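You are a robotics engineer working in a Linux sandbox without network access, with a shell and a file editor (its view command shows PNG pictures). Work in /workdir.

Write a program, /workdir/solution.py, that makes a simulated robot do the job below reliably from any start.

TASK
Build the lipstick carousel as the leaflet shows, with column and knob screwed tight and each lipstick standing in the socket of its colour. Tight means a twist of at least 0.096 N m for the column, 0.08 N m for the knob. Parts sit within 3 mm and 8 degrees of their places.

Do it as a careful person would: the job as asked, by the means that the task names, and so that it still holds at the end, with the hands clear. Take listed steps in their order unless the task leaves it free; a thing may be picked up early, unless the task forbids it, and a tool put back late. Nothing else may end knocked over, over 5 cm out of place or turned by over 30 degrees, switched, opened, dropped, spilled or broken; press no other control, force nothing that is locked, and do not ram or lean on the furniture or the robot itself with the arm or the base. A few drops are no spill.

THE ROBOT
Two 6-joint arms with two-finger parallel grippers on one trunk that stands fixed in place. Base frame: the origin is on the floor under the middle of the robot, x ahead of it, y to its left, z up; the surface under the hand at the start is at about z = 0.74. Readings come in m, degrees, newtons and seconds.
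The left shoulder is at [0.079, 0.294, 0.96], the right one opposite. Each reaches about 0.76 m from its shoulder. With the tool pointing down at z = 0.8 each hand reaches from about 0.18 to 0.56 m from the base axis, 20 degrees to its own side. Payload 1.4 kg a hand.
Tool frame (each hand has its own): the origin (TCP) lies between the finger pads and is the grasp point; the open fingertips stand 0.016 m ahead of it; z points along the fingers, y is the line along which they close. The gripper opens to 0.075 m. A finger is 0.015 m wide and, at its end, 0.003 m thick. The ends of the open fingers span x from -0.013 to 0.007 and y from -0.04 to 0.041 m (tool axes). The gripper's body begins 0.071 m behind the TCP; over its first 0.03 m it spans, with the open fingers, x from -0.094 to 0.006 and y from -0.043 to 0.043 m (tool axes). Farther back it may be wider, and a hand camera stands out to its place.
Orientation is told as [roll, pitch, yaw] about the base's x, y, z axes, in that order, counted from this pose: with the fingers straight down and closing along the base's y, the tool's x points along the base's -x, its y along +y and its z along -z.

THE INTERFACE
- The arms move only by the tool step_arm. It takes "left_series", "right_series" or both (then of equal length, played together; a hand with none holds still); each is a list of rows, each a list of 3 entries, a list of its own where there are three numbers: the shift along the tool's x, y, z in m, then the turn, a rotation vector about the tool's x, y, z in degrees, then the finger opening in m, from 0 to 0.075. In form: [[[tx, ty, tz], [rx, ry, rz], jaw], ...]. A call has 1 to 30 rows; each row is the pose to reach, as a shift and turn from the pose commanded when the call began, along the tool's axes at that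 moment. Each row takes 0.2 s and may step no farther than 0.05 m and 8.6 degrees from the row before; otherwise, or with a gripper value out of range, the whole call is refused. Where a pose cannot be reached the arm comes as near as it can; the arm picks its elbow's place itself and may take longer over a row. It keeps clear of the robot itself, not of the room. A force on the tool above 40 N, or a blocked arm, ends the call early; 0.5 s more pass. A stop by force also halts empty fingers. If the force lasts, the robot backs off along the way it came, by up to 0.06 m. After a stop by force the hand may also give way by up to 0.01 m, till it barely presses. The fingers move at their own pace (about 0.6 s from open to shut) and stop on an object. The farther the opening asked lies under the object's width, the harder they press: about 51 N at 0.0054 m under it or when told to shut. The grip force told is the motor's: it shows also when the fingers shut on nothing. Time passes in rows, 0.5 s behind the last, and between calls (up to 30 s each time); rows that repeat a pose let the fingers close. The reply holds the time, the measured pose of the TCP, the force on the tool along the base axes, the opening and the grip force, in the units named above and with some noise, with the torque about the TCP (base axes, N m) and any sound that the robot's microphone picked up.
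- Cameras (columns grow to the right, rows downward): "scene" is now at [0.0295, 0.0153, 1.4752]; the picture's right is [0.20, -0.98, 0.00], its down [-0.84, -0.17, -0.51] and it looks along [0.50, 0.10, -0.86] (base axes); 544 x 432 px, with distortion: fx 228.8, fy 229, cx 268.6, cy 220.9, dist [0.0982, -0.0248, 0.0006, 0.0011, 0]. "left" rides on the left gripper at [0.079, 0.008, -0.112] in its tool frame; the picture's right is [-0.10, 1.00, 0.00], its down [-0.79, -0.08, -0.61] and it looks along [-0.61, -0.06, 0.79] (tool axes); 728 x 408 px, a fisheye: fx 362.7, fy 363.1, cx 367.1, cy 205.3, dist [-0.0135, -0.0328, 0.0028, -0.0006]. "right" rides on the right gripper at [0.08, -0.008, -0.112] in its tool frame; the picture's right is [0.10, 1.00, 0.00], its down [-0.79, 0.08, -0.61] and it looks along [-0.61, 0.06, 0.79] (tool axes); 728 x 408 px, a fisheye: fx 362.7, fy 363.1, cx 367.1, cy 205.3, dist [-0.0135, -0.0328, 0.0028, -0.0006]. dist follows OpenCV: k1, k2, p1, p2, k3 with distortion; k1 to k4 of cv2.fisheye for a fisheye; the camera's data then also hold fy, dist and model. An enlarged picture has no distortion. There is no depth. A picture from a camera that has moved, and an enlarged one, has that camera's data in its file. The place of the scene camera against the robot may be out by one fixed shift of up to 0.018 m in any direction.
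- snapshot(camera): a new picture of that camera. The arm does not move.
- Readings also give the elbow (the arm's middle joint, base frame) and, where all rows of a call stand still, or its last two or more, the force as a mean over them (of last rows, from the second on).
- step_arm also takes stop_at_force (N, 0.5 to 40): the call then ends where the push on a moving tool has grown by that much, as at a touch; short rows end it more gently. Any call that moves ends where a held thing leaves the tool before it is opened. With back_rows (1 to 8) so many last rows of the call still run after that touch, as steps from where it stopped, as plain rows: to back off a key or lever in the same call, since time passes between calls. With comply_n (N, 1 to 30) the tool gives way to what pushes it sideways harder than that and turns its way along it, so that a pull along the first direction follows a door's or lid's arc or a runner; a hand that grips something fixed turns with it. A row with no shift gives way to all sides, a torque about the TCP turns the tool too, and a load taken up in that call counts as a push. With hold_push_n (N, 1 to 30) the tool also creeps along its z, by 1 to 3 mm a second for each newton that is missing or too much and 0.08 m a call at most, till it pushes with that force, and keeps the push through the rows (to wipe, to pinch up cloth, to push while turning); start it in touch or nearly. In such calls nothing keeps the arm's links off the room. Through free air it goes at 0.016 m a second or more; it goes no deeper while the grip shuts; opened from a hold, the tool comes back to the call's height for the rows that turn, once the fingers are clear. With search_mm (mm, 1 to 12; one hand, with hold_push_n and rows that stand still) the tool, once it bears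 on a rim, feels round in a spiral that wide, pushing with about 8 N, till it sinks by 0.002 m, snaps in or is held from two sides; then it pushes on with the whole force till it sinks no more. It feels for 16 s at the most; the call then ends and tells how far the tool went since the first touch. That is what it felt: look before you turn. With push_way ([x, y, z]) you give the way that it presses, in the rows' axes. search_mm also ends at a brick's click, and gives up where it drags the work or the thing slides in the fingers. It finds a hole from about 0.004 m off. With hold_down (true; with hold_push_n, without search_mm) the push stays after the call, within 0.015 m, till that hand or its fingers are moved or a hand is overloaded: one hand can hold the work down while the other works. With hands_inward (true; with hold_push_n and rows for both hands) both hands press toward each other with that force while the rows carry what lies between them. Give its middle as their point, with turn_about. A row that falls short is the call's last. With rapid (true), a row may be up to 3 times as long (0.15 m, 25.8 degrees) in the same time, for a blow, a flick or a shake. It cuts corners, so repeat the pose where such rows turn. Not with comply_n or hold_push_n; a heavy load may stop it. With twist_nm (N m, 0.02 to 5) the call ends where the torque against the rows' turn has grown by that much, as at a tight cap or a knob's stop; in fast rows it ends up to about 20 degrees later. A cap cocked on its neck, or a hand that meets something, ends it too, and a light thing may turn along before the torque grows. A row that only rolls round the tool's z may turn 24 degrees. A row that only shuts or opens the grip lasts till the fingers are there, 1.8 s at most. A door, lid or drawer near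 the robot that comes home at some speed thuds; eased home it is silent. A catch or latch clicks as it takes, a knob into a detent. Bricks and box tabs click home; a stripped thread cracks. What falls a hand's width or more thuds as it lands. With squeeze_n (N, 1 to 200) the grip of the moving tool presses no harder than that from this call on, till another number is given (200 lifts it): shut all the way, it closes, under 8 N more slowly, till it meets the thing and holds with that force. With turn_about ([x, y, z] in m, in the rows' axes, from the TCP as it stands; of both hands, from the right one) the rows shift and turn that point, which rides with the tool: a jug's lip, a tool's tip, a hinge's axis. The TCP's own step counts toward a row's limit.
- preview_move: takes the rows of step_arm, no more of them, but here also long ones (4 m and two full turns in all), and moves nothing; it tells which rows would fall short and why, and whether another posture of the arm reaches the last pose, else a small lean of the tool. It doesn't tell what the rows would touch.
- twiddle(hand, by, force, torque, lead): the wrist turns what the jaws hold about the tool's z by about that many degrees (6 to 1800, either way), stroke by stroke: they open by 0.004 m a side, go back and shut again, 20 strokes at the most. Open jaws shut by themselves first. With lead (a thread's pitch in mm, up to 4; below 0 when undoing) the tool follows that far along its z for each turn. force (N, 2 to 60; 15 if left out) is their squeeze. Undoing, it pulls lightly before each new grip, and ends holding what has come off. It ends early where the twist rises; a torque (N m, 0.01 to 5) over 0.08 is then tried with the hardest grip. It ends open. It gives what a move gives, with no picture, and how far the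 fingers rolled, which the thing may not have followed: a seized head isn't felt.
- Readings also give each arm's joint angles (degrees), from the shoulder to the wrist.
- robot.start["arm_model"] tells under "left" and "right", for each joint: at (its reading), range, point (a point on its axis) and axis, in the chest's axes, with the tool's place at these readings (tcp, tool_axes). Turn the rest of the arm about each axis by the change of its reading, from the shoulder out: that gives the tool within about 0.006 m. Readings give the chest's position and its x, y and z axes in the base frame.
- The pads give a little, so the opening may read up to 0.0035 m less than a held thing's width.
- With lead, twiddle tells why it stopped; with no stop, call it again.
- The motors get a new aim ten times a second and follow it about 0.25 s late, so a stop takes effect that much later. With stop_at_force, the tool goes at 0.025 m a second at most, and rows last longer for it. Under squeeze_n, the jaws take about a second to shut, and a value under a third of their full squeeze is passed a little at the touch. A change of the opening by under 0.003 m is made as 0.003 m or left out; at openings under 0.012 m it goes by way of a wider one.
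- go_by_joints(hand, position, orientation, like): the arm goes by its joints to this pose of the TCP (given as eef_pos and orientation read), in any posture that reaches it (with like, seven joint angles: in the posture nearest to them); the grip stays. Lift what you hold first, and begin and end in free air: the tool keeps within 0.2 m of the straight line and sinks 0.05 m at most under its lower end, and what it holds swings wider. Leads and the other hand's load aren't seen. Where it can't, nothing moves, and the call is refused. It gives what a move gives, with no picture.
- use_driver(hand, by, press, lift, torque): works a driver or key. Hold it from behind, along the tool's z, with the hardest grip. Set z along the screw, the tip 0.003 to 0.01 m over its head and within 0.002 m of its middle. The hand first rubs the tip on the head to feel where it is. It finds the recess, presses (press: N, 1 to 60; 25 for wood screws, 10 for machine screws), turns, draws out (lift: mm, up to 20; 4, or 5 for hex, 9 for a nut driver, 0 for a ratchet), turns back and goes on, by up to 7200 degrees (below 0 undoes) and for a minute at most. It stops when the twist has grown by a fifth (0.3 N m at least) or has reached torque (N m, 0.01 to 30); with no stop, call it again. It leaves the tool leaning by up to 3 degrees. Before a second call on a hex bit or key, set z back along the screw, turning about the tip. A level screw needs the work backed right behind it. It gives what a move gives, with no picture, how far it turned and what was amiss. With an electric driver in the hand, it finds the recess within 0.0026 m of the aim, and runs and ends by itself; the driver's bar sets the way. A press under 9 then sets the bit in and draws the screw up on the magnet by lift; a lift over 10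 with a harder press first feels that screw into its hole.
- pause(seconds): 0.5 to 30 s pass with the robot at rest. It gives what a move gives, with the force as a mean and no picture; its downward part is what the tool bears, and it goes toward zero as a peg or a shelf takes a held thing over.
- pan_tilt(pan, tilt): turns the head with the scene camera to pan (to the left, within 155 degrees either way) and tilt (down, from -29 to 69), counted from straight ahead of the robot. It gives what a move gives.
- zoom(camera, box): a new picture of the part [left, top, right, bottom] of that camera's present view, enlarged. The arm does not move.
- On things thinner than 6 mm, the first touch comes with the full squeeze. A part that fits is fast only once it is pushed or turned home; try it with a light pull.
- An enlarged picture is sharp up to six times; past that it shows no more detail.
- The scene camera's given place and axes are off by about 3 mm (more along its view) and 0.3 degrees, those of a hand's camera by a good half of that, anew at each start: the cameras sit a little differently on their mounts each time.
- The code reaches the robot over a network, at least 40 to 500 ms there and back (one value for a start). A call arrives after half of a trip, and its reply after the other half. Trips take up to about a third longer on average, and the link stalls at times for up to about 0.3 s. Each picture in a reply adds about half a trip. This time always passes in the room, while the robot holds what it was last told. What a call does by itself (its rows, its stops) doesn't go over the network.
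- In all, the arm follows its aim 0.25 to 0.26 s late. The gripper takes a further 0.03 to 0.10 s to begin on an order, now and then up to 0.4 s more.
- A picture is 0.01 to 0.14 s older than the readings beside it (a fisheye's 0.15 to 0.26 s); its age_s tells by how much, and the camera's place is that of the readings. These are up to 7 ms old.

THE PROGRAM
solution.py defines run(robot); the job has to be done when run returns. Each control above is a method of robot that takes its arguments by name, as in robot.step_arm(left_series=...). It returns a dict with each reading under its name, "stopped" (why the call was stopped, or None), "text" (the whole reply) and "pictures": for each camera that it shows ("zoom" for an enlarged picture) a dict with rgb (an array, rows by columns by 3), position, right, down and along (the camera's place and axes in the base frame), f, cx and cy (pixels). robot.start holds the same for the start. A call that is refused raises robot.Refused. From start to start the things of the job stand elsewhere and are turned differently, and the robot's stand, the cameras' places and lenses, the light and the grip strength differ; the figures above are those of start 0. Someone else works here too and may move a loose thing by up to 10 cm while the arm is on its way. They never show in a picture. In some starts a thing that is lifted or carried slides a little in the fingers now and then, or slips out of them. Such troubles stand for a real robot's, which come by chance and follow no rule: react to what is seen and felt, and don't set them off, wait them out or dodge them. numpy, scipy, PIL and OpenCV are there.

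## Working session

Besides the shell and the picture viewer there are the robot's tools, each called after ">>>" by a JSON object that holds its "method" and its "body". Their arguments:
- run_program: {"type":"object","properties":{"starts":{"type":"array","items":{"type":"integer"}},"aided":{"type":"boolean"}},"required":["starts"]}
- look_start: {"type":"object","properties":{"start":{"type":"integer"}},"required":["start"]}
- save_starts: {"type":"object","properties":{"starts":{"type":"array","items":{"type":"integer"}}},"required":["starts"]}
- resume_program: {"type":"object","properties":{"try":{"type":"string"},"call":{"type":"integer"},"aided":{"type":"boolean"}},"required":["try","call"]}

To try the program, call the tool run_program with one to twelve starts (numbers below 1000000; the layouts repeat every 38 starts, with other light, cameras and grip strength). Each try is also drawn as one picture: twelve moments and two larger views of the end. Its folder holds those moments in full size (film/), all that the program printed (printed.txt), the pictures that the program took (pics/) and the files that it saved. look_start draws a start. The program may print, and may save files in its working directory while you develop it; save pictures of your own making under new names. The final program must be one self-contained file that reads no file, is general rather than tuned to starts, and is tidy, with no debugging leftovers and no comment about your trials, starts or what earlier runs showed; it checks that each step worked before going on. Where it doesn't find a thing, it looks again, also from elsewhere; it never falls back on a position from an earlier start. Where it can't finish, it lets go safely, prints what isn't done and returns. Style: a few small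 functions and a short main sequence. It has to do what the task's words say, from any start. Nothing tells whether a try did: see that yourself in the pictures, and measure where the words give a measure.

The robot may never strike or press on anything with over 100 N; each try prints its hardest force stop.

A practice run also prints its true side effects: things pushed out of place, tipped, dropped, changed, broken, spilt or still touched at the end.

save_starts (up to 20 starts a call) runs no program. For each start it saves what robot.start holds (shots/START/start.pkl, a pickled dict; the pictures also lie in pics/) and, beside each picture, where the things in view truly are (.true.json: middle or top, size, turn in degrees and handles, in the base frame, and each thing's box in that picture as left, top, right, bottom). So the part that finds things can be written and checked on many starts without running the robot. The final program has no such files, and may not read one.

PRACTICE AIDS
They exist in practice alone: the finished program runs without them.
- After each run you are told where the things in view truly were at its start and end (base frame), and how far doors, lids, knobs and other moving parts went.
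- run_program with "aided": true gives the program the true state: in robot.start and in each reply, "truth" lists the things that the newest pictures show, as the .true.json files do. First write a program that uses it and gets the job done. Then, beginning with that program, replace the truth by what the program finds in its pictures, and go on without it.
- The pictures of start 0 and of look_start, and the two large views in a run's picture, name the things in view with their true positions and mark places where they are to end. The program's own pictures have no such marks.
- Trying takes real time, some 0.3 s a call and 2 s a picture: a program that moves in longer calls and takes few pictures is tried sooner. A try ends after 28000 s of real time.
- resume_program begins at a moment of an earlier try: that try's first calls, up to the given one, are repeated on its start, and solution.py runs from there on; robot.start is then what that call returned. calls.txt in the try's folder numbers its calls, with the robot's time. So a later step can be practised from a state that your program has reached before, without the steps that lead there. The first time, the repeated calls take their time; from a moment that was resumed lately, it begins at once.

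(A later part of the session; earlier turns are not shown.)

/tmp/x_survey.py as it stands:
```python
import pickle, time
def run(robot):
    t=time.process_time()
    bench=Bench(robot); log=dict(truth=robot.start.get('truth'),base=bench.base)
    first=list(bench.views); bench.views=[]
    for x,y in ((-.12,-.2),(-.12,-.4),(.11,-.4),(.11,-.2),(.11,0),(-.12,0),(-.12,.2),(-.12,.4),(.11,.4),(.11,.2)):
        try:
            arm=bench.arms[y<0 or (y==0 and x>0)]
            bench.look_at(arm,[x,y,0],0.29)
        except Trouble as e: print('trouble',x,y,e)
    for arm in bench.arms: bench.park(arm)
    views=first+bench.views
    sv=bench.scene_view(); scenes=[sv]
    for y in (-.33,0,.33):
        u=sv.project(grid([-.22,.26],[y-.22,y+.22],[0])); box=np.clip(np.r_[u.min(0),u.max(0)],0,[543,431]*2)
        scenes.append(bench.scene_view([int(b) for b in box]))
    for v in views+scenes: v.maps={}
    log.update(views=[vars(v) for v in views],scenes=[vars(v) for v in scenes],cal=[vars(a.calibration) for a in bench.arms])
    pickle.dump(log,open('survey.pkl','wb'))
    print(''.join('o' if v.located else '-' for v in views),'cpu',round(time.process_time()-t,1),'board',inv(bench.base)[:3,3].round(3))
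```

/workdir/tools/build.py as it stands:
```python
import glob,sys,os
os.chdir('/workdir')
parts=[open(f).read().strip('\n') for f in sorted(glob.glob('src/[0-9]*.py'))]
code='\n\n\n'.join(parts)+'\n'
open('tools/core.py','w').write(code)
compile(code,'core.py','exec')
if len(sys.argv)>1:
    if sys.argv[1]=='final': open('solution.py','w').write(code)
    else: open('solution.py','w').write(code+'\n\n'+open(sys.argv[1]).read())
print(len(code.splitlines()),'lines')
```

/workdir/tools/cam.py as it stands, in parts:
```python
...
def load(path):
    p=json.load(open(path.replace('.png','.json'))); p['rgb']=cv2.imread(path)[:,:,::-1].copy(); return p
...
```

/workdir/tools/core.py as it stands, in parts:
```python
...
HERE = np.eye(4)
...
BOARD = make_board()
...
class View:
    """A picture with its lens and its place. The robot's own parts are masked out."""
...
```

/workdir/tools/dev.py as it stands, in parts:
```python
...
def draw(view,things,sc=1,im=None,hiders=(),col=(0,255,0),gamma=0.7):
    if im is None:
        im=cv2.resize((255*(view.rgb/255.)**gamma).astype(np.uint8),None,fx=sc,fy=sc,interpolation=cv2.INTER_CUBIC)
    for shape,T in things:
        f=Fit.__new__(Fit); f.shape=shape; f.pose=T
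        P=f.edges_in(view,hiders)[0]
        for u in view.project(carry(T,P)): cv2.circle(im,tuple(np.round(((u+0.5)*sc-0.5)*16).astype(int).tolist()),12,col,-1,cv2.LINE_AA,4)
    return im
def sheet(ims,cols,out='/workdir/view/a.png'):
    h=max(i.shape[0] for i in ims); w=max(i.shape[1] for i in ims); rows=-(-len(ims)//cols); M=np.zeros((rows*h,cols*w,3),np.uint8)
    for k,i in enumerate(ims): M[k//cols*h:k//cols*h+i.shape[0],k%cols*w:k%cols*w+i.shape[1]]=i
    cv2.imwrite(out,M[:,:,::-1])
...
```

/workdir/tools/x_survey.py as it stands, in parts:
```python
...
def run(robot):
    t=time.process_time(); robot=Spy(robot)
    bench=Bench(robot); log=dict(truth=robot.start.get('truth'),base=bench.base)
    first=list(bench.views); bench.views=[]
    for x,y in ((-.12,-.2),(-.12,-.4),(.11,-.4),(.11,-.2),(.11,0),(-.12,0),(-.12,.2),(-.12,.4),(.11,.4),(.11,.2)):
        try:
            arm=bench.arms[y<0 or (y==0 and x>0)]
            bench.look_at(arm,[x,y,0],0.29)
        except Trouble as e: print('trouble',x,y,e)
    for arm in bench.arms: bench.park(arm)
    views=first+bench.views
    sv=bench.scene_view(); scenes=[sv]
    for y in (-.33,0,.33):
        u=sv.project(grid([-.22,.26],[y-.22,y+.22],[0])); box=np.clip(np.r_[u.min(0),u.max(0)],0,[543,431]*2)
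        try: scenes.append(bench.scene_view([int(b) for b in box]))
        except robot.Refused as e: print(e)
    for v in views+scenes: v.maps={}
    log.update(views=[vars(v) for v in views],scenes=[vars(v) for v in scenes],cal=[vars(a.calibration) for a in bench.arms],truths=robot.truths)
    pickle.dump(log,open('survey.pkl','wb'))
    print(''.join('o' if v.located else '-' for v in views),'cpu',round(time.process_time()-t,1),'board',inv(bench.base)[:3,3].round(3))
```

>>> {"method": "run_program", "body": {"starts": [0,7,11], "aided": true}}

```text
start 0: the program ran to its end; ended at 120 s after 79 calls; force stops 0; side effects: none; picture: runs/009_start0/film.png
truly, at the start (base frame, m): bearing ring middle [0.535, 0.135, 0.754], turned -80.0 degrees; lower tier middle [0.428, 0.431, 0.767], turned -25.0 degrees; divider middle [0.478, 0.268, 0.782], turned 0.0 degrees; divider middle [0.478, 0.238, 0.782], turned 0.0 degrees; divider middle [0.478, 0.208, 0.782], turned 0.0 degrees; divider middle [0.478, 0.178, 0.782], turned 0.0 degrees; upper tier middle [0.515, -0.241, 0.764], turned 117.0 degrees; lipstick middle [0.377, -0.006, 0.788], turned -14.0 degrees; lipstick middle [0.571, 0.204, 0.75], turned -91.0 degrees; lipstick middle [0.349, -0.188, 0.788], turned 6.0 degrees; lipstick middle [0.412, 0.291, 0.788], turned -166.0 degrees; lipstick middle [0.576, -0.066, 0.75], turned -92.0 degrees; column middle [0.389, 0.181, 0.764], turned 48.0 degrees; knob middle [0.359, -0.072, 0.766], turned 25.0 degrees; carousel foot middle [0.43, 0.09, 0.785], turned -90.0 degrees; carousel board middle [0.43, 0.09, 0.752], turned -90.0 degrees
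truly, at the end (base frame, m): bearing ring middle [0.535, 0.135, 0.754], turned -80.0 degrees; lower tier middle [0.428, 0.431, 0.767], turned -25.0 degrees; divider middle [0.478, 0.268, 0.782], turned 0.0 degrees; divider middle [0.478, 0.238, 0.782], turned 0.0 degrees; divider middle [0.478, 0.208, 0.782], turned 0.0 degrees; divider middle [0.478, 0.178, 0.782], turned 0.0 degrees; upper tier middle [0.515, -0.241, 0.764], turned 117.0 degrees; lipstick middle [0.377, -0.006, 0.788], turned -14.0 degrees; lipstick middle [0.571, 0.204, 0.75], turned -91.0 degrees; lipstick middle [0.349, -0.188, 0.788], turned 6.0 degrees; lipstick middle [0.412, 0.291, 0.788], turned -166.0 degrees; lipstick middle [0.576, -0.066, 0.75], turned -92.0 degrees; column middle [0.389, 0.181, 0.764], turned 48.0 degrees; knob middle [0.359, -0.072, 0.766], turned 25.0 degrees; carousel foot middle [0.43, 0.09, 0.785], turned -90.0 degrees; carousel board middle [0.43, 0.09, 0.752], turned -90.0 degrees
oooooooooooooo cpu 4.1 board [0.422 0.093 0.758]

start 7: the program ran to its end; ended at 117 s after 81 calls; force stops 0; side effects: none; picture: runs/009_start7/film.png
truly, at the start (base frame, m): bearing ring middle [0.51, -0.06, 0.756], turned 95.0 degrees; lower tier middle [0.681, 0.074, 0.767], turned -24.0 degrees; divider middle [0.598, -0.078, 0.782], turned -45.0 degrees; divider middle [0.577, -0.099, 0.782], turned -45.0 degrees; divider middle [0.556, -0.12, 0.782], turned -45.0 degrees; divider middle [0.535, -0.141, 0.782], turned -45.0 degrees; upper tier middle [0.296, -0.476, 0.762], turned -22.0 degrees; lipstick middle [0.293, -0.295, 0.788], turned -118.0 degrees; lipstick middle [0.444, 0.029, 0.75], turned 45.0 degrees; lipstick middle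 [0.224, -0.377, 0.788], turned 153.0 degrees; lipstick middle [0.337, -0.211, 0.788], turned 149.0 degrees; lipstick middle [0.199, -0.194, 0.75], turned -133.0 degrees; column middle [0.271, -0.194, 0.764], turned -9.0 degrees; knob middle [0.466, -0.278, 0.766], turned 135.0 degrees; carousel foot middle [0.438, -0.17, 0.785], turned -135.0 degrees; carousel board middle [0.438, -0.17, 0.752], turned -135.0 degrees
truly, at the end (base frame, m): bearing ring middle [0.51, -0.06, 0.756], turned 95.0 degrees; lower tier middle [0.681, 0.074, 0.767], turned -24.0 degrees; divider middle [0.598, -0.078, 0.782], turned -45.0 degrees; divider middle [0.577, -0.099, 0.782], turned -45.0 degrees; divider middle [0.556, -0.12, 0.782], turned -45.0 degrees; divider middle [0.535, -0.141, 0.782], turned -45.0 degrees; upper tier middle [0.296, -0.476, 0.762], turned -22.0 degrees; lipstick middle [0.293, -0.295, 0.788], turned -118.0 degrees; lipstick middle [0.444, 0.029, 0.75], turned 45.0 degrees; lipstick middle [0.224, -0.377, 0.788], turned 153.0 degrees; lipstick middle [0.337, -0.211, 0.788], turned 149.0 degrees; lipstick middle [0.199, -0.194, 0.75], turned -133.0 degrees; column middle [0.271, -0.194, 0.764], turned -9.0 degrees; knob middle [0.466, -0.278, 0.766], turned 135.0 degrees; carousel foot middle [0.438, -0.17, 0.785], turned -135.0 degrees; carousel board middle [0.438, -0.17, 0.752], turned -135.0 degrees
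trouble -0.12 -0.4 no outlook on that place
ooooo-ooo--oo cpu 4.8 board [ 0.442 -0.161  0.751]

start 11: the program ran to its end; ended at 131 s after 75 calls; force stops 0; side effects: none; picture: runs/009_start11/film.png
truly, at the start (base frame, m): bearing ring middle [0.468, 0.208, 0.756], turned -90.0 degrees; lower tier middle [0.509, 0.423, 0.767], turned -37.0 degrees; divider middle [0.578, 0.268, 0.782], turned 0.0 degrees; divider middle [0.578, 0.238, 0.782], turned 0.0 degrees; divider middle [0.578, 0.208, 0.782], turned 0.0 degrees; divider middle [0.578, 0.178, 0.782], turned 0.0 degrees; upper tier middle [0.574, -0.257, 0.764], turned 91.0 degrees; lipstick middle [0.377, -0.107, 0.75], turned -90.0 degrees; lipstick middle [0.498, -0.102, 0.788], turned -139.0 degrees; lipstick middle [0.388, -0.177, 0.75], turned 90.0 degrees; lipstick middle [0.488, -0.04, 0.788], turned -126.0 degrees; lipstick middle [0.575, -0.098, 0.788], turned 16.0 degrees; column middle [0.629, 0.17, 0.764], turned -134.0 degrees; knob middle [0.629, 0.087, 0.766], turned 27.0 degrees; bathroom door middle [0.05, 0.769, 0.999], turned to 0.0 degrees (shut 0.0, open 100.0); carousel foot middle [0.53, 0.09, 0.785], turned -90.0 degrees
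truly, at the end (base frame, m): bearing ring middle [0.468, 0.208, 0.756], turned -90.0 degrees; lower tier middle [0.509, 0.423, 0.767], turned -37.0 degrees; divider middle [0.578, 0.268, 0.782], turned 0.0 degrees; divider middle [0.578, 0.238, 0.782], turned 0.0 degrees; divider middle [0.578, 0.208, 0.782], turned 0.0 degrees; divider middle [0.578, 0.178, 0.782], turned 0.0 degrees; upper tier middle [0.574, -0.257, 0.764], turned 91.0 degrees; lipstick middle [0.377, -0.107, 0.75], turned -90.0 degrees; lipstick middle [0.498, -0.102, 0.788], turned -139.0 degrees; lipstick middle [0.388, -0.177, 0.75], turned 90.0 degrees; lipstick middle [0.488, -0.04, 0.788], turned -126.0 degrees; lipstick middle [0.575, -0.098, 0.788], turned 16.0 degrees; column middle [0.629, 0.17, 0.764], turned -134.0 degrees; knob middle [0.629, 0.087, 0.766], turned 27.0 degrees; carousel foot middle [0.53, 0.09, 0.785], turned -90.0 degrees
truly, parts that move: bathroom door turns from 0 (shut) to 100 (open) degrees: 0 at the start, 0 to 0 on the way, 0 at the end
oo-oooooooooooo cpu 4.9 board [0.535 0.088 0.752]
```

View /workdir/runs/009_start0/film.png

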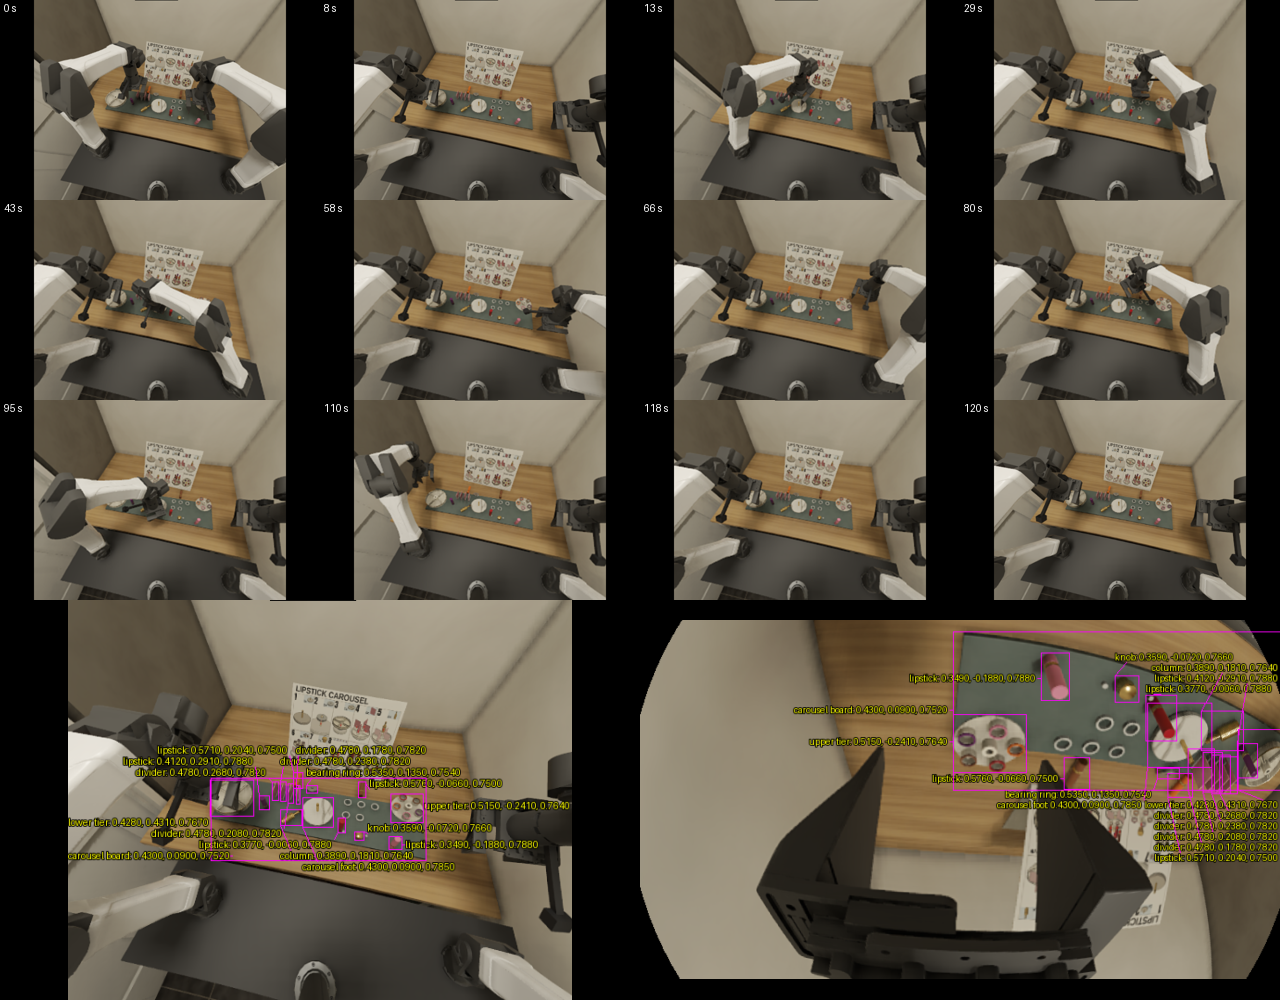

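```bash
cd /workdir && export PYTHONPATH=$PYTHONPATH:/workdir/tools OMP_NUM_THREADS=1 && cat >> tools/dev.py <<'E'
def asview(d):
    v=View.__new__(View); v.__dict__.update(d); return v
def survey(st):
    L=pickle.load(open(sorted(glob.glob(f'/workdir/runs/*_start{st}/survey.pkl'))[-1],'rb'))
    L['views']=[asview(d) for d in L['views']]; L['scenes']=[asview(d) for d in L['scenes']]
    return L
E
cat > /tmp/t2.py <<'E'
from dev import *
L=survey(int(sys.argv[1]))
sheet([cv2.resize(draw(v,[(BOARD,HERE)]),None,fx=.7,fy=.7,interpolation=cv2.INTER_AREA) for v in L['views'][-12:]],3)
E
python3 /tmp/t2.py 0
```

```text
(no output)
```

View /workdir/view/a.png

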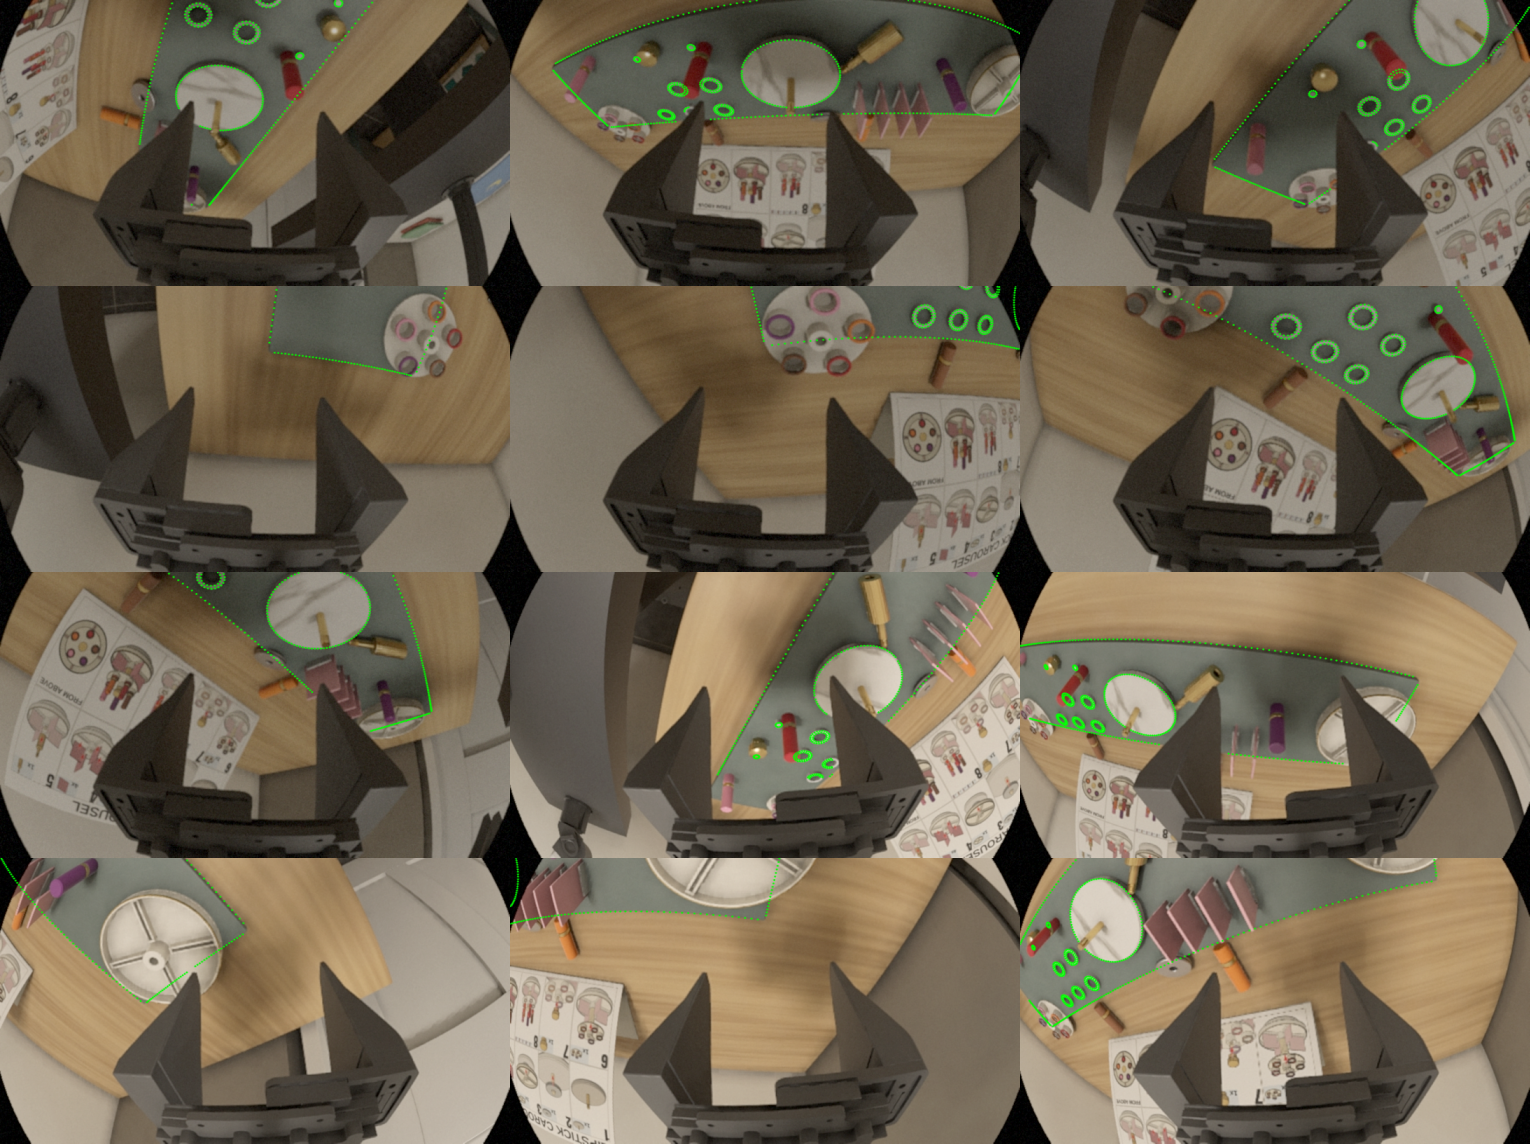

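```bash
cd /workdir && python3 - <<'E'
s=open('tools/x_survey.py').read()
s=s.replace("((-.12,-.2),(-.12,-.4),(.11,-.4),(.11,-.2),(.11,0),(-.12,0),(-.12,.2),(-.12,.4),(.11,.4),(.11,.2))","((-.09,-.17),(-.07,-.33),(.11,-.33),(.13,-.17),(.13,0),(-.09,0),(-.09,.17),(-.07,.33),(.11,.33),(.13,.17))")
open('tools/x_survey.py','w').write(s)
E
python3 tools/build.py tools/x_survey.py
```

```text
1081 lines
```

>>> {"method": "run_program", "body": {"starts": [1,2,3,4,5,6,8,9,10,12,13,16]}}

```text
start 1: the program crashed; ended at 14 s after 7 calls; force stops 0; side effects: none; picture: runs/010_start1/film.png
truly, at the start (base frame, m): bearing ring middle [0.375, 0.17, 0.754], turned 102.0 degrees; lower tier middle [0.538, 0.354, 0.767], turned 13.0 degrees; divider middle [0.528, 0.218, 0.782], turned 0.0 degrees; divider middle [0.528, 0.188, 0.782], turned 0.0 degrees; divider middle [0.528, 0.158, 0.782], turned 0.0 degrees; divider middle [0.528, 0.128, 0.782], turned 0.0 degrees; upper tier middle [0.541, -0.288, 0.764], turned 119.0 degrees; lipstick middle [0.333, -0.041, 0.75], turned 88.0 degrees; lipstick middle [0.618, 0.175, 0.75], turned 90.0 degrees; lipstick middle [0.428, -0.194, 0.788], turned 2.0 degrees; lipstick middle [0.617, 0.121, 0.75], turned -101.0 degrees; lipstick middle [0.568, 0.037, 0.788], turned -105.0 degrees; column middle [0.461, -0.056, 0.765], turned 135.0 degrees; knob middle [0.515, -0.111, 0.766], turned 45.0 degrees; carousel foot middle [0.48, 0.04, 0.785], turned -90.0 degrees; carousel board middle [0.48, 0.04, 0.752], turned -90.0 degrees
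truly, at the end (base frame, m): bearing ring middle [0.375, 0.17, 0.754], turned 102.0 degrees; lower tier middle [0.538, 0.354, 0.767], turned 13.0 degrees; divider middle [0.528, 0.218, 0.782], turned 0.0 degrees; divider middle [0.528, 0.188, 0.782], turned 0.0 degrees; divider middle [0.528, 0.158, 0.782], turned 0.0 degrees; divider middle [0.528, 0.128, 0.782], turned 0.0 degrees; upper tier middle [0.541, -0.288, 0.764], turned 119.0 degrees; lipstick middle [0.333, -0.041, 0.75], turned 88.0 degrees; lipstick middle [0.618, 0.175, 0.75], turned 90.0 degrees; lipstick middle [0.428, -0.194, 0.788], turned 2.0 degrees; lipstick middle [0.617, 0.121, 0.75], turned -101.0 degrees; lipstick middle [0.568, 0.037, 0.788], turned -105.0 degrees; column middle [0.461, -0.056, 0.765], turned 135.0 degrees; knob middle [0.515, -0.111, 0.766], turned 45.0 degrees; carousel foot middle [0.48, 0.04, 0.785], turned -90.0 degrees
Traceback (most recent call last):
  File "solution.py", line 1096, in run
    bench=Bench(robot); log=dict(truth=robot.start.get('truth'),base=bench.base)
  File "solution.py", line 971, in __init__
    self.find_own_place()
    ~~~~~~~~~~~~~~~~~~~^^
  File "solution.py", line 1009, in find_own_place
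    raise Trouble("the board is not to be seen")
<run_path>.Trouble: the board is not to be seen

start 2: the program ran to its end; ended at 106 s after 62 calls; force stops 0; side effects: none; picture: runs/010_start2/film.png
truly, at the start (base frame, m): bearing ring middle [0.345, 0.178, 0.756], turned 113.0 degrees; lower tier middle [0.345, 0.36, 0.767], turned 58.0 degrees; divider middle [0.428, 0.218, 0.782], turned 0.0 degrees; divider middle [0.428, 0.188, 0.782], turned 0.0 degrees; divider middle [0.428, 0.158, 0.782], turned 0.0 degrees; divider middle [0.428, 0.128, 0.782], turned 0.0 degrees; upper tier middle [0.489, -0.28, 0.763], turned -44.0 degrees; lipstick middle [0.231, 0.077, 0.75], turned 93.0 degrees; lipstick middle [0.469, -0.021, 0.788], turned 167.0 degrees; lipstick middle [0.255, -0.161, 0.776], turned 131.0 degrees; lipstick middle [0.516, -0.098, 0.75], turned -90.0 degrees; lipstick middle [0.385, -0.155, 0.788], turned -32.0 degrees; column middle [0.295, -0.083, 0.764], turned 3.0 degrees; knob middle [0.335, -0.131, 0.766], turned -178.0 degrees; carousel foot middle [0.38, 0.04, 0.785], turned -90.0 degrees; carousel board middle [0.38, 0.04, 0.752], turned -90.0 degrees
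truly, at the end (base frame, m): bearing ring middle [0.345, 0.178, 0.756], turned 113.0 degrees; lower tier middle [0.345, 0.36, 0.767], turned 58.0 degrees; divider middle [0.428, 0.218, 0.782], turned 0.0 degrees; divider middle [0.428, 0.188, 0.782], turned 0.0 degrees; divider middle [0.428, 0.158, 0.782], turned 0.0 degrees; divider middle [0.428, 0.128, 0.782], turned 0.0 degrees; upper tier middle [0.489, -0.28, 0.763], turned -44.0 degrees; lipstick middle [0.231, 0.077, 0.75], turned 93.0 degrees; lipstick middle [0.469, -0.021, 0.788], turned 167.0 degrees; lipstick middle [0.255, -0.161, 0.776], turned 131.0 degrees; lipstick middle [0.516, -0.098, 0.75], turned -90.0 degrees; lipstick middle [0.385, -0.155, 0.788], turned -32.0 degrees; column middle [0.295, -0.083, 0.764], turned 3.0 degrees; knob middle [0.335, -0.131, 0.766], turned -178.0 degrees; carousel foot middle [0.38, 0.04, 0.785], turned -90.0 degrees; carousel board middle [0.38, 0.04, 0.752], turned -90.0 degrees
oooooooooooooo cpu 4.0 board [0.383 0.044 0.753]

start 3: the program ran to its end; ended at 102 s after 60 calls; force stops 0; side effects: none; picture: runs/010_start3/film.png
truly, at the start (base frame, m): bearing ring middle [0.283, 0.253, 0.756], turned -141.0 degrees; lower tier middle [0.43, 0.462, 0.767], turned 106.0 degrees; divider middle [0.428, 0.318, 0.782], turned 0.0 degrees; divider middle [0.428, 0.288, 0.782], turned 0.0 degrees; divider middle [0.428, 0.258, 0.782], turned 0.0 degrees; divider middle [0.428, 0.228, 0.782], turned 0.0 degrees; upper tier middle [0.413, -0.179, 0.764], turned -54.0 degrees; lipstick middle [0.362, -0.024, 0.788], turned -8.0 degrees; lipstick middle [0.287, -0.016, 0.788], turned -167.0 degrees; lipstick middle [0.269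, -0.134, 0.776], turned -121.0 degrees; lipstick middle [0.326, -0.007, 0.788], turned -9.0 degrees; lipstick middle [0.409, -0.006, 0.788], turned 1.0 degrees; column middle [0.285, 0.032, 0.764], turned -58.0 degrees; knob middle [0.411, -0.055, 0.766], turned 96.0 degrees; carousel foot middle [0.38, 0.14, 0.785], turned -90.0 degrees; carousel board middle [0.38, 0.14, 0.752], turned -90.0 degrees
truly, at the end (base frame, m): bearing ring middle [0.283, 0.253, 0.756], turned -141.0 degrees; lower tier middle [0.43, 0.462, 0.767], turned 106.0 degrees; divider middle [0.428, 0.318, 0.782], turned 0.0 degrees; divider middle [0.428, 0.288, 0.782], turned 0.0 degrees; divider middle [0.428, 0.258, 0.782], turned 0.0 degrees; divider middle [0.428, 0.228, 0.782], turned 0.0 degrees; upper tier middle [0.413, -0.179, 0.764], turned -54.0 degrees; lipstick middle [0.362, -0.024, 0.788], turned -8.0 degrees; lipstick middle [0.287, -0.016, 0.788], turned -167.0 degrees; lipstick middle [0.269, -0.134, 0.776], turned -121.0 degrees; lipstick middle [0.326, -0.007, 0.788], turned -9.0 degrees; lipstick middle [0.409, -0.006, 0.788], turned 1.0 degrees; column middle [0.285, 0.032, 0.764], turned -58.0 degrees; knob middle [0.411, -0.055, 0.766], turned 96.0 degrees; carousel foot middle [0.38, 0.14, 0.785], turned -90.0 degrees; carousel board middle [0.38, 0.14, 0.752], turned -90.0 degrees
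oooooooooooooo cpu 4.1 board [0.38  0.147 0.756]

start 4: the program ran to its end; ended at 117 s after 69 calls; force stops 0; side effects: none; picture: runs/010_start4/film.png
truly, at the start (base frame, m): bearing ring middle [0.45, 0.18, 0.756], turned 31.0 degrees; lower tier middle [0.45, 0.357, 0.767], turned -171.0 degrees; divider middle [0.528, 0.218, 0.782], turned 0.0 degrees; divider middle [0.528, 0.188, 0.782], turned 0.0 degrees; divider middle [0.528, 0.158, 0.782], turned 0.0 degrees; divider middle [0.528, 0.128, 0.782], turned 0.0 degrees; upper tier middle [0.589, -0.264, 0.763], turned -88.0 degrees; lipstick middle [0.444, -0.062, 0.788], turned 101.0 degrees; lipstick middle [0.322, 0.057, 0.75], turned -96.0 degrees; lipstick middle [0.33, -0.166, 0.776], turned 100.0 degrees; lipstick middle [0.616, 0.133, 0.759], turned 86.0 degrees; lipstick middle [0.613, -0.025, 0.768], turned 69.0 degrees; column middle [0.443, -0.104, 0.764], turned 19.0 degrees; knob middle [0.578, 0.026, 0.766], turned -140.0 degrees; carousel foot middle [0.48, 0.04, 0.785], turned -90.0 degrees; carousel board middle [0.48, 0.04, 0.752], turned -90.0 degrees
truly, at the end (base frame, m): bearing ring middle [0.45, 0.18, 0.756], turned 31.0 degrees; lower tier middle [0.45, 0.357, 0.767], turned -171.0 degrees; divider middle [0.528, 0.218, 0.782], turned 0.0 degrees; divider middle [0.528, 0.188, 0.782], turned 0.0 degrees; divider middle [0.528, 0.158, 0.782], turned 0.0 degrees; divider middle [0.528, 0.128, 0.782], turned 0.0 degrees; upper tier middle [0.589, -0.264, 0.763], turned -88.0 degrees; lipstick middle [0.444, -0.062, 0.788], turned 101.0 degrees; lipstick middle [0.322, 0.057, 0.75], turned -96.0 degrees; lipstick middle [0.33, -0.166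, 0.776], turned 100.0 degrees; lipstick middle [0.616, 0.133, 0.759], turned 86.0 degrees; lipstick middle [0.613, -0.025, 0.768], turned 69.0 degrees; column middle [0.443, -0.104, 0.764], turned 19.0 degrees; knob middle [0.578, 0.026, 0.766], turned -140.0 degrees; carousel foot middle [0.48, 0.04, 0.785], turned -90.0 degrees; carousel board middle [0.48, 0.04, 0.752], turned -90.0 degrees
oooooooooooooo cpu 4.3 board [0.481 0.043 0.755]

start 5: the program ran to its end; ended at 101 s after 63 calls; force stops 0; side effects: none; picture: runs/010_start5/film.png
truly, at the start (base frame, m): bearing ring middle [0.363, 0.102, 0.756], turned -96.0 degrees; lower tier middle [0.411, 0.305, 0.767], turned 5.0 degrees; divider middle [0.428, 0.168, 0.782], turned 0.0 degrees; divider middle [0.428, 0.138, 0.782], turned 0.0 degrees; divider middle [0.428, 0.108, 0.782], turned 0.0 degrees; divider middle [0.428, 0.078, 0.782], turned 0.0 degrees; upper tier middle [0.34, -0.352, 0.764], turned 146.0 degrees; lipstick middle [0.425, -0.103, 0.788], turned -9.0 degrees; lipstick middle [0.466, -0.08, 0.788], turned -19.0 degrees; lipstick middle [0.516, -0.212, 0.755], turned 48.0 degrees; lipstick middle [0.23, -0.103, 0.75], turned -91.0 degrees; lipstick middle [0.446, -0.17, 0.788], turned -90.0 degrees; column middle [0.274, -0.153, 0.764], turned 78.0 degrees; knob middle [0.318, -0.2, 0.766], turned -90.0 degrees; carousel foot middle [0.38, -0.01, 0.785], turned -90.0 degrees; carousel board middle [0.38, -0.01, 0.752], turned -90.0 degrees
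truly, at the end (base frame, m): bearing ring middle [0.363, 0.102, 0.756], turned -96.0 degrees; lower tier middle [0.411, 0.305, 0.767], turned 5.0 degrees; divider middle [0.428, 0.168, 0.782], turned 0.0 degrees; divider middle [0.428, 0.138, 0.782], turned 0.0 degrees; divider middle [0.428, 0.108, 0.782], turned 0.0 degrees; divider middle [0.428, 0.078, 0.782], turned 0.0 degrees; upper tier middle [0.34, -0.352, 0.764], turned 146.0 degrees; lipstick middle [0.425, -0.103, 0.788], turned -9.0 degrees; lipstick middle [0.466, -0.08, 0.788], turned -19.0 degrees; lipstick middle [0.516, -0.212, 0.755], turned 48.0 degrees; lipstick middle [0.23, -0.103, 0.75], turned -91.0 degrees; lipstick middle [0.446, -0.17, 0.788], turned -90.0 degrees; column middle [0.274, -0.153, 0.764], turned 78.0 degrees; knob middle [0.318, -0.2, 0.766], turned -90.0 degrees; carousel foot middle [0.38, -0.01, 0.785], turned -90.0 degrees; carousel board middle [0.38, -0.01, 0.752], turned -90.0 degrees
oooooooooooooo cpu 4.1 board [ 0.378 -0.007  0.754]

start 6: the program crashed; ended at 13 s after 7 calls; force stops 0; side effects: none; picture: runs/010_start6/film.png
truly, at the start (base frame, m): bearing ring middle [0.418, 0.158, 0.756], turned -90.0 degrees; lower tier middle [0.396, 0.291, 0.767], turned -81.0 degrees; divider middle [0.528, 0.218, 0.782], turned 0.0 degrees; divider middle [0.528, 0.188, 0.782], turned 0.0 degrees; divider middle [0.528, 0.158, 0.782], turned 0.0 degrees; divider middle [0.528, 0.128, 0.782], turned 0.0 degrees; upper tier middle [0.448, -0.24, 0.764], turned -87.0 degrees; lipstick middle [0.617, -0.105, 0.75], turned -93.0 degrees; lipstick middle [0.615, 0.027, 0.761], turned 49.0 degrees; lipstick middle [0.546, -0.172, 0.788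], turned -90.0 degrees; lipstick middle [0.462, -0.124, 0.788], turned -95.0 degrees; lipstick middle [0.45, -0.386, 0.75], turned 0.0 degrees; column middle [0.392, -0.06, 0.764], turned 126.0 degrees; knob middle [0.403, -0.121, 0.766], turned -5.0 degrees; carousel foot middle [0.48, 0.04, 0.785], turned -90.0 degrees; carousel board middle [0.48, 0.04, 0.752], turned -90.0 degrees
truly, at the end (base frame, m): bearing ring middle [0.418, 0.158, 0.756], turned -90.0 degrees; lower tier middle [0.396, 0.291, 0.767], turned -81.0 degrees; divider middle [0.528, 0.218, 0.782], turned 0.0 degrees; divider middle [0.528, 0.188, 0.782], turned 0.0 degrees; divider middle [0.528, 0.158, 0.782], turned 0.0 degrees; divider middle [0.528, 0.128, 0.782], turned 0.0 degrees; upper tier middle [0.448, -0.24, 0.764], turned -87.0 degrees; lipstick middle [0.617, -0.105, 0.75], turned -93.0 degrees; lipstick middle [0.615, 0.027, 0.761], turned 49.0 degrees; lipstick middle [0.546, -0.172, 0.788], turned -90.0 degrees; lipstick middle [0.462, -0.124, 0.788], turned -95.0 degrees; lipstick middle [0.45, -0.386, 0.75], turned 0.0 degrees; column middle [0.392, -0.06, 0.764], turned 126.0 degrees; knob middle [0.403, -0.121, 0.766], turned -5.0 degrees; carousel foot middle [0.48, 0.04, 0.785], turned -90.0 degrees; carousel board middle [0.48, 0.04, 0.752], turned -90.0 degrees
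Traceback (most recent call last):
  File "solution.py", line 1096, in run
    bench=Bench(robot); log=dict(truth=robot.start.get('truth'),base=bench.base)
  File "solution.py", line 971, in __init__
    self.find_own_place()
    ~~~~~~~~~~~~~~~~~~~^^
  File "solution.py", line 1009, in find_own_place
    raise Trouble("the board is not to be seen")
<run_path>.Trouble: the board is not to be seen

start 8: the program ran to its end; ended at 110 s after 78 calls; force stops 0; side effects: none; picture: runs/010_start8/film.png
truly, at the start (base frame, m): bearing ring middle [0.358, 0.233, 0.756], turned -114.0 degrees; lower tier middle [0.411, 0.403, 0.767], turned -64.0 degrees; divider middle [0.428, 0.268, 0.782], turned 0.0 degrees; divider middle [0.428, 0.238, 0.782], turned 0.0 degrees; divider middle [0.428, 0.208, 0.782], turned 0.0 degrees; divider middle [0.428, 0.178, 0.782], turned 0.0 degrees; upper tier middle [0.374, -0.258, 0.764], turned -161.0 degrees; lipstick middle [0.518, 0.058, 0.75], turned 88.0 degrees; lipstick middle [0.364, 0.001, 0.788], turned -167.0 degrees; lipstick middle [0.256, -0.187, 0.776], turned 115.0 degrees; lipstick middle [0.52, -0.078, 0.75], turned 88.0 degrees; lipstick middle [0.422, -0.074, 0.788], turned 164.0 degrees; column middle [0.469, 0.13, 0.764], turned -43.0 degrees; knob middle [0.348, -0.087, 0.766], turned -100.0 degrees; carousel foot middle [0.38, 0.09, 0.785], turned -90.0 degrees; carousel board middle [0.38, 0.09, 0.752], turned -90.0 degrees
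truly, at the end (base frame, m): bearing ring middle [0.358, 0.233, 0.756], turned -114.0 degrees; lower tier middle [0.411, 0.403, 0.767], turned -64.0 degrees; divider middle [0.428, 0.268, 0.782], turned 0.0 degrees; divider middle [0.428, 0.238, 0.782], turned 0.0 degrees; divider middle [0.428, 0.208, 0.782], turned 0.0 degrees; divider middle [0.428, 0.178, 0.782], turned 0.0 degrees; upper tier middle [0.374, -0.258, 0.764], turned -161.0 degrees; lipstick middle [0.518, 0.058, 0.75], turned 88.0 degrees; lipstick middle [0.364, 0.001, 0.788], turned -167.0 degrees; lipstick middle [0.256, -0.187, 0.776], turned 115.0 degrees; lipstick middle [0.52, -0.078, 0.75], turned 88.0 degrees; lipstick middle [0.422, -0.074, 0.788], turned 164.0 degrees; column middle [0.469, 0.13, 0.764], turned -43.0 degrees; knob middle [0.348, -0.087, 0.766], turned -100.0 degrees; carousel foot middle [0.38, 0.09, 0.785], turned -90.0 degrees; carousel board middle [0.38, 0.09, 0.752], turned -90.0 degrees
oooooooooooooo cpu 4.4 board [0.376 0.09  0.756]

start 9: the program ran to its end; ended at 106 s after 60 calls; force stops 0; side effects: none; picture: runs/010_start9/film.png
truly, at the start (base frame, m): bearing ring middle [0.418, 0.208, 0.756], turned -90.0 degrees; lower tier middle [0.437, 0.416, 0.767], turned 48.0 degrees; divider middle [0.528, 0.268, 0.782], turned 0.0 degrees; divider middle [0.528, 0.238, 0.782], turned 0.0 degrees; divider middle [0.528, 0.208, 0.782], turned 0.0 degrees; divider middle [0.528, 0.178, 0.782], turned 0.0 degrees; upper tier middle [0.388, -0.215, 0.764], turned -72.0 degrees; lipstick middle [0.473, -0.108, 0.788], turned -69.0 degrees; lipstick middle [0.567, -0.037, 0.788], turned -99.0 degrees; lipstick middle [0.604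, -0.185, 0.776], turned 132.0 degrees; lipstick middle [0.623, 0.083, 0.75], turned -87.0 degrees; lipstick middle [0.319, -0.088, 0.75], turned -89.0 degrees; column middle [0.468, 0.255, 0.764], turned -152.0 degrees; knob middle [0.337, 0.015, 0.754], turned -90.0 degrees; carousel foot middle [0.48, 0.09, 0.785], turned -90.0 degrees; carousel board middle [0.48, 0.09, 0.752], turned -90.0 degrees
truly, at the end (base frame, m): bearing ring middle [0.418, 0.208, 0.756], turned -90.0 degrees; lower tier middle [0.437, 0.416, 0.767], turned 48.0 degrees; divider middle [0.528, 0.268, 0.782], turned 0.0 degrees; divider middle [0.528, 0.238, 0.782], turned 0.0 degrees; divider middle [0.528, 0.208, 0.782], turned 0.0 degrees; divider middle [0.528, 0.178, 0.782], turned 0.0 degrees; upper tier middle [0.388, -0.215, 0.764], turned -72.0 degrees; lipstick middle [0.473, -0.108, 0.788], turned -69.0 degrees; lipstick middle [0.567, -0.037, 0.788], turned -99.0 degrees; lipstick middle [0.604, -0.185, 0.776], turned 132.0 degrees; lipstick middle [0.623, 0.083, 0.75], turned -87.0 degrees; lipstick middle [0.319, -0.088, 0.75], turned -89.0 degrees; column middle [0.468, 0.255, 0.764], turned -152.0 degrees; knob middle [0.337, 0.015, 0.754], turned -90.0 degrees; carousel foot middle [0.48, 0.09, 0.785], turned -90.0 degrees; carousel board middle [0.48, 0.09, 0.752], turned -90.0 degrees
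oooooooooooooo cpu 4.7 board [0.484 0.093 0.754]

start 10: the program ran to its end; ended at 116 s after 65 calls; force stops 0; side effects: none; picture: runs/010_start10/film.png
truly, at the start (base frame, m): bearing ring middle [0.368, 0.258, 0.756], turned -90.0 degrees; lower tier middle [0.436, 0.461, 0.767], turned 48.0 degrees; divider middle [0.478, 0.318, 0.782], turned 0.0 degrees; divider middle [0.478, 0.288, 0.782], turned 0.0 degrees; divider middle [0.478, 0.258, 0.782], turned 0.0 degrees; divider middle [0.478, 0.228, 0.782], turned 0.0 degrees; upper tier middle [0.484, -0.207, 0.764], turned 110.0 degrees; lipstick middle [0.384, 0.009, 0.788], turned 39.0 degrees; lipstick middle [0.452, 0.053, 0.788], turned 116.0 degrees; lipstick middle [0.279, -0.156, 0.75], turned 91.0 degrees; lipstick middle [0.434, 0.006, 0.788], turned 45.0 degrees; lipstick middle [0.491, -0.046, 0.788], turned -63.0 degrees; column middle [0.619, -0.063, 0.752], turned -16.0 degrees; knob middle [0.285, -0.027, 0.754], turned -122.0 degrees; carousel foot middle [0.43, 0.14, 0.785], turned -90.0 degrees; carousel board middle [0.43, 0.14, 0.752], turned -90.0 degrees
truly, at the end (base frame, m): bearing ring middle [0.368, 0.258, 0.756], turned -90.0 degrees; lower tier middle [0.436, 0.461, 0.767], turned 48.0 degrees; divider middle [0.478, 0.318, 0.782], turned 0.0 degrees; divider middle [0.478, 0.288, 0.782], turned 0.0 degrees; divider middle [0.478, 0.258, 0.782], turned 0.0 degrees; divider middle [0.478, 0.228, 0.782], turned 0.0 degrees; upper tier middle [0.484, -0.207, 0.764], turned 110.0 degrees; lipstick middle [0.384, 0.009, 0.788], turned 39.0 degrees; lipstick middle [0.452, 0.053, 0.788], turned 116.0 degrees; lipstick middle [0.279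, -0.156, 0.75], turned 91.0 degrees; lipstick middle [0.434, 0.006, 0.788], turned 45.0 degrees; lipstick middle [0.491, -0.046, 0.788], turned -63.0 degrees; column middle [0.619, -0.063, 0.752], turned -16.0 degrees; knob middle [0.285, -0.027, 0.754], turned -122.0 degrees; carousel foot middle [0.43, 0.14, 0.785], turned -90.0 degrees; carousel board middle [0.43, 0.14, 0.752], turned -90.0 degrees
oooooooooooooo cpu 4.1 board [0.427 0.143 0.754]

start 12: the program ran to its end; ended at 114 s after 80 calls; force stops 0; side effects: none; picture: runs/010_start12/film.png
truly, at the start (base frame, m): bearing ring middle [0.395, 0.204, 0.756], turned 69.0 degrees; lower tier middle [0.419, 0.405, 0.767], turned -153.0 degrees; divider middle [0.478, 0.268, 0.782], turned 0.0 degrees; divider middle [0.478, 0.238, 0.782], turned 0.0 degrees; divider middle [0.478, 0.208, 0.782], turned 0.0 degrees; divider middle [0.478, 0.178, 0.782], turned 0.0 degrees; upper tier middle [0.353, -0.231, 0.764], turned -42.0 degrees; lipstick middle [0.542, -0.002, 0.776], turned 48.0 degrees; lipstick middle [0.576, -0.066, 0.75], turned -92.0 degrees; lipstick middle [0.289, -0.116, 0.75], turned -95.0 degrees; lipstick middle [0.337, -0.021, 0.788], turned 18.0 degrees; lipstick middle [0.566, 0.06, 0.76], turned -76.0 degrees; column middle [0.596, 0.242, 0.752], turned 176.0 degrees; knob middle [0.386, -0.031, 0.766], turned -59.0 degrees; carousel foot middle [0.43, 0.09, 0.785], turned -90.0 degrees; carousel board middle [0.43, 0.09, 0.752], turned -90.0 degrees
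truly, at the end (base frame, m): bearing ring middle [0.395, 0.204, 0.756], turned 69.0 degrees; lower tier middle [0.419, 0.405, 0.767], turned -153.0 degrees; divider middle [0.478, 0.268, 0.782], turned 0.0 degrees; divider middle [0.478, 0.238, 0.782], turned 0.0 degrees; divider middle [0.478, 0.208, 0.782], turned 0.0 degrees; divider middle [0.478, 0.178, 0.782], turned 0.0 degrees; upper tier middle [0.353, -0.231, 0.764], turned -42.0 degrees; lipstick middle [0.542, -0.002, 0.776], turned 48.0 degrees; lipstick middle [0.576, -0.066, 0.75], turned -92.0 degrees; lipstick middle [0.289, -0.116, 0.75], turned -95.0 degrees; lipstick middle [0.337, -0.021, 0.788], turned 18.0 degrees; lipstick middle [0.566, 0.06, 0.76], turned -76.0 degrees; column middle [0.596, 0.242, 0.752], turned 176.0 degrees; knob middle [0.386, -0.031, 0.766], turned -59.0 degrees; carousel foot middle [0.43, 0.09, 0.785], turned -90.0 degrees; carousel board middle [0.43, 0.09, 0.752], turned -90.0 degrees
oooooooooooooo cpu 4.2 board [0.431 0.09  0.754]

start 13: the program ran to its end; ended at 106 s after 62 calls; force stops 0; side effects: none; picture: runs/010_start13/film.png
truly, at the start (base frame, m): bearing ring middle [0.318, 0.208, 0.756], turned -90.0 degrees; lower tier middle [0.322, 0.431, 0.767], turned -12.0 degrees; divider middle [0.428, 0.268, 0.782], turned 0.0 degrees; divider middle [0.428, 0.238, 0.782], turned 0.0 degrees; divider middle [0.428, 0.208, 0.782], turned 0.0 degrees; divider middle [0.428, 0.178, 0.782], turned 0.0 degrees; upper tier middle [0.307, -0.238, 0.764], turned 83.0 degrees; lipstick middle [0.236, 0.113, 0.75], turned -80.0 degrees; lipstick middle [0.349, -0.098, 0.788], turned 24.0 degrees; lipstick middle [0.519,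 -0.129, 0.75], turned -91.0 degrees; lipstick middle [0.472, 0.017, 0.788], turned -23.0 degrees; lipstick middle [0.516, 0.055, 0.759], turned 88.0 degrees; column middle [0.31, -0.047, 0.764], turned 147.0 degrees; knob middle [0.225, 0.037, 0.754], turned -55.0 degrees; carousel foot middle [0.38, 0.09, 0.785], turned -90.0 degrees; carousel board middle [0.38, 0.09, 0.752], turned -90.0 degrees
truly, at the end (base frame, m): bearing ring middle [0.318, 0.208, 0.756], turned -90.0 degrees; lower tier middle [0.322, 0.431, 0.767], turned -12.0 degrees; divider middle [0.428, 0.268, 0.782], turned 0.0 degrees; divider middle [0.428, 0.238, 0.782], turned 0.0 degrees; divider middle [0.428, 0.208, 0.782], turned 0.0 degrees; divider middle [0.428, 0.178, 0.782], turned 0.0 degrees; upper tier middle [0.307, -0.238, 0.764], turned 83.0 degrees; lipstick middle [0.236, 0.113, 0.75], turned -80.0 degrees; lipstick middle [0.349, -0.098, 0.788], turned 24.0 degrees; lipstick middle [0.519, -0.129, 0.75], turned -91.0 degrees; lipstick middle [0.472, 0.017, 0.788], turned -23.0 degrees; lipstick middle [0.516, 0.055, 0.759], turned 88.0 degrees; column middle [0.31, -0.047, 0.764], turned 147.0 degrees; knob middle [0.225, 0.037, 0.754], turned -55.0 degrees; carousel foot middle [0.38, 0.09, 0.785], turned -90.0 degrees; carousel board middle [0.38, 0.09, 0.752], turned -90.0 degrees
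oo-oooooooooooo cpu 4.7 board [0.381 0.095 0.753]

start 16: the program ran to its end; ended at 140 s after 77 calls; force stops 0; side effects: none; picture: runs/010_start16/film.png
truly, at the start (base frame, m): bearing ring middle [0.42, 0.291, 0.756], turned -169.0 degrees; lower tier middle [0.517, 0.482, 0.767], turned 81.0 degrees; divider middle [0.528, 0.318, 0.782], turned 0.0 degrees; divider middle [0.528, 0.288, 0.782], turned 0.0 degrees; divider middle [0.528, 0.258, 0.782], turned 0.0 degrees; divider middle [0.528, 0.228, 0.782], turned 0.0 degrees; upper tier middle [0.516, -0.138, 0.764], turned -94.0 degrees; lipstick middle [0.45, -0.245, 0.788], turned 127.0 degrees; lipstick middle [0.493, 0.351, 0.788], turned -180.0 degrees; lipstick middle [0.608, -0.143, 0.776], turned -125.0 degrees; lipstick middle [0.575, 0.156, 0.788], turned 90.0 degrees; lipstick middle [0.546, -0.02, 0.788], turned -90.0 degrees; column middle [0.418, 0.032, 0.795], turned -90.0 degrees; knob middle [0.337, -0.03, 0.754], turned -111.0 degrees; carousel foot middle [0.48, 0.14, 0.785], turned -90.0 degrees; carousel board middle [0.48, 0.14, 0.752], turned -90.0 degrees
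truly, at the end (base frame, m): bearing ring middle [0.42, 0.291, 0.756], turned -169.0 degrees; lower tier middle [0.517, 0.482, 0.767], turned 81.0 degrees; divider middle [0.528, 0.318, 0.782], turned 0.0 degrees; divider middle [0.528, 0.288, 0.782], turned 0.0 degrees; divider middle [0.528, 0.258, 0.782], turned 0.0 degrees; divider middle [0.528, 0.228, 0.782], turned 0.0 degrees; upper tier middle [0.516, -0.138, 0.764], turned -94.0 degrees; lipstick middle [0.45, -0.245, 0.788], turned 127.0 degrees; lipstick middle [0.493, 0.351, 0.788], turned -180.0 degrees; lipstick middle [0.608, -0.143, 0.776], turned -125.0 degrees; lipstick middle [0.575, 0.156, 0.788], turned 90.0 degrees; lipstick middle [0.546, -0.02, 0.788], turned -90.0 degrees; column middle [0.418, 0.032, 0.795], turned -90.0 degrees; knob middle [0.337, -0.03, 0.754], turned -111.0 degrees; carousel foot middle [0.48, 0.14, 0.785], turned -90.0 degrees; carousel board middle [0.48, 0.14, 0.752], turned -90.0 degrees
oo--oooooooooooo cpu 5.5 board [0.484 0.145 0.758]
```

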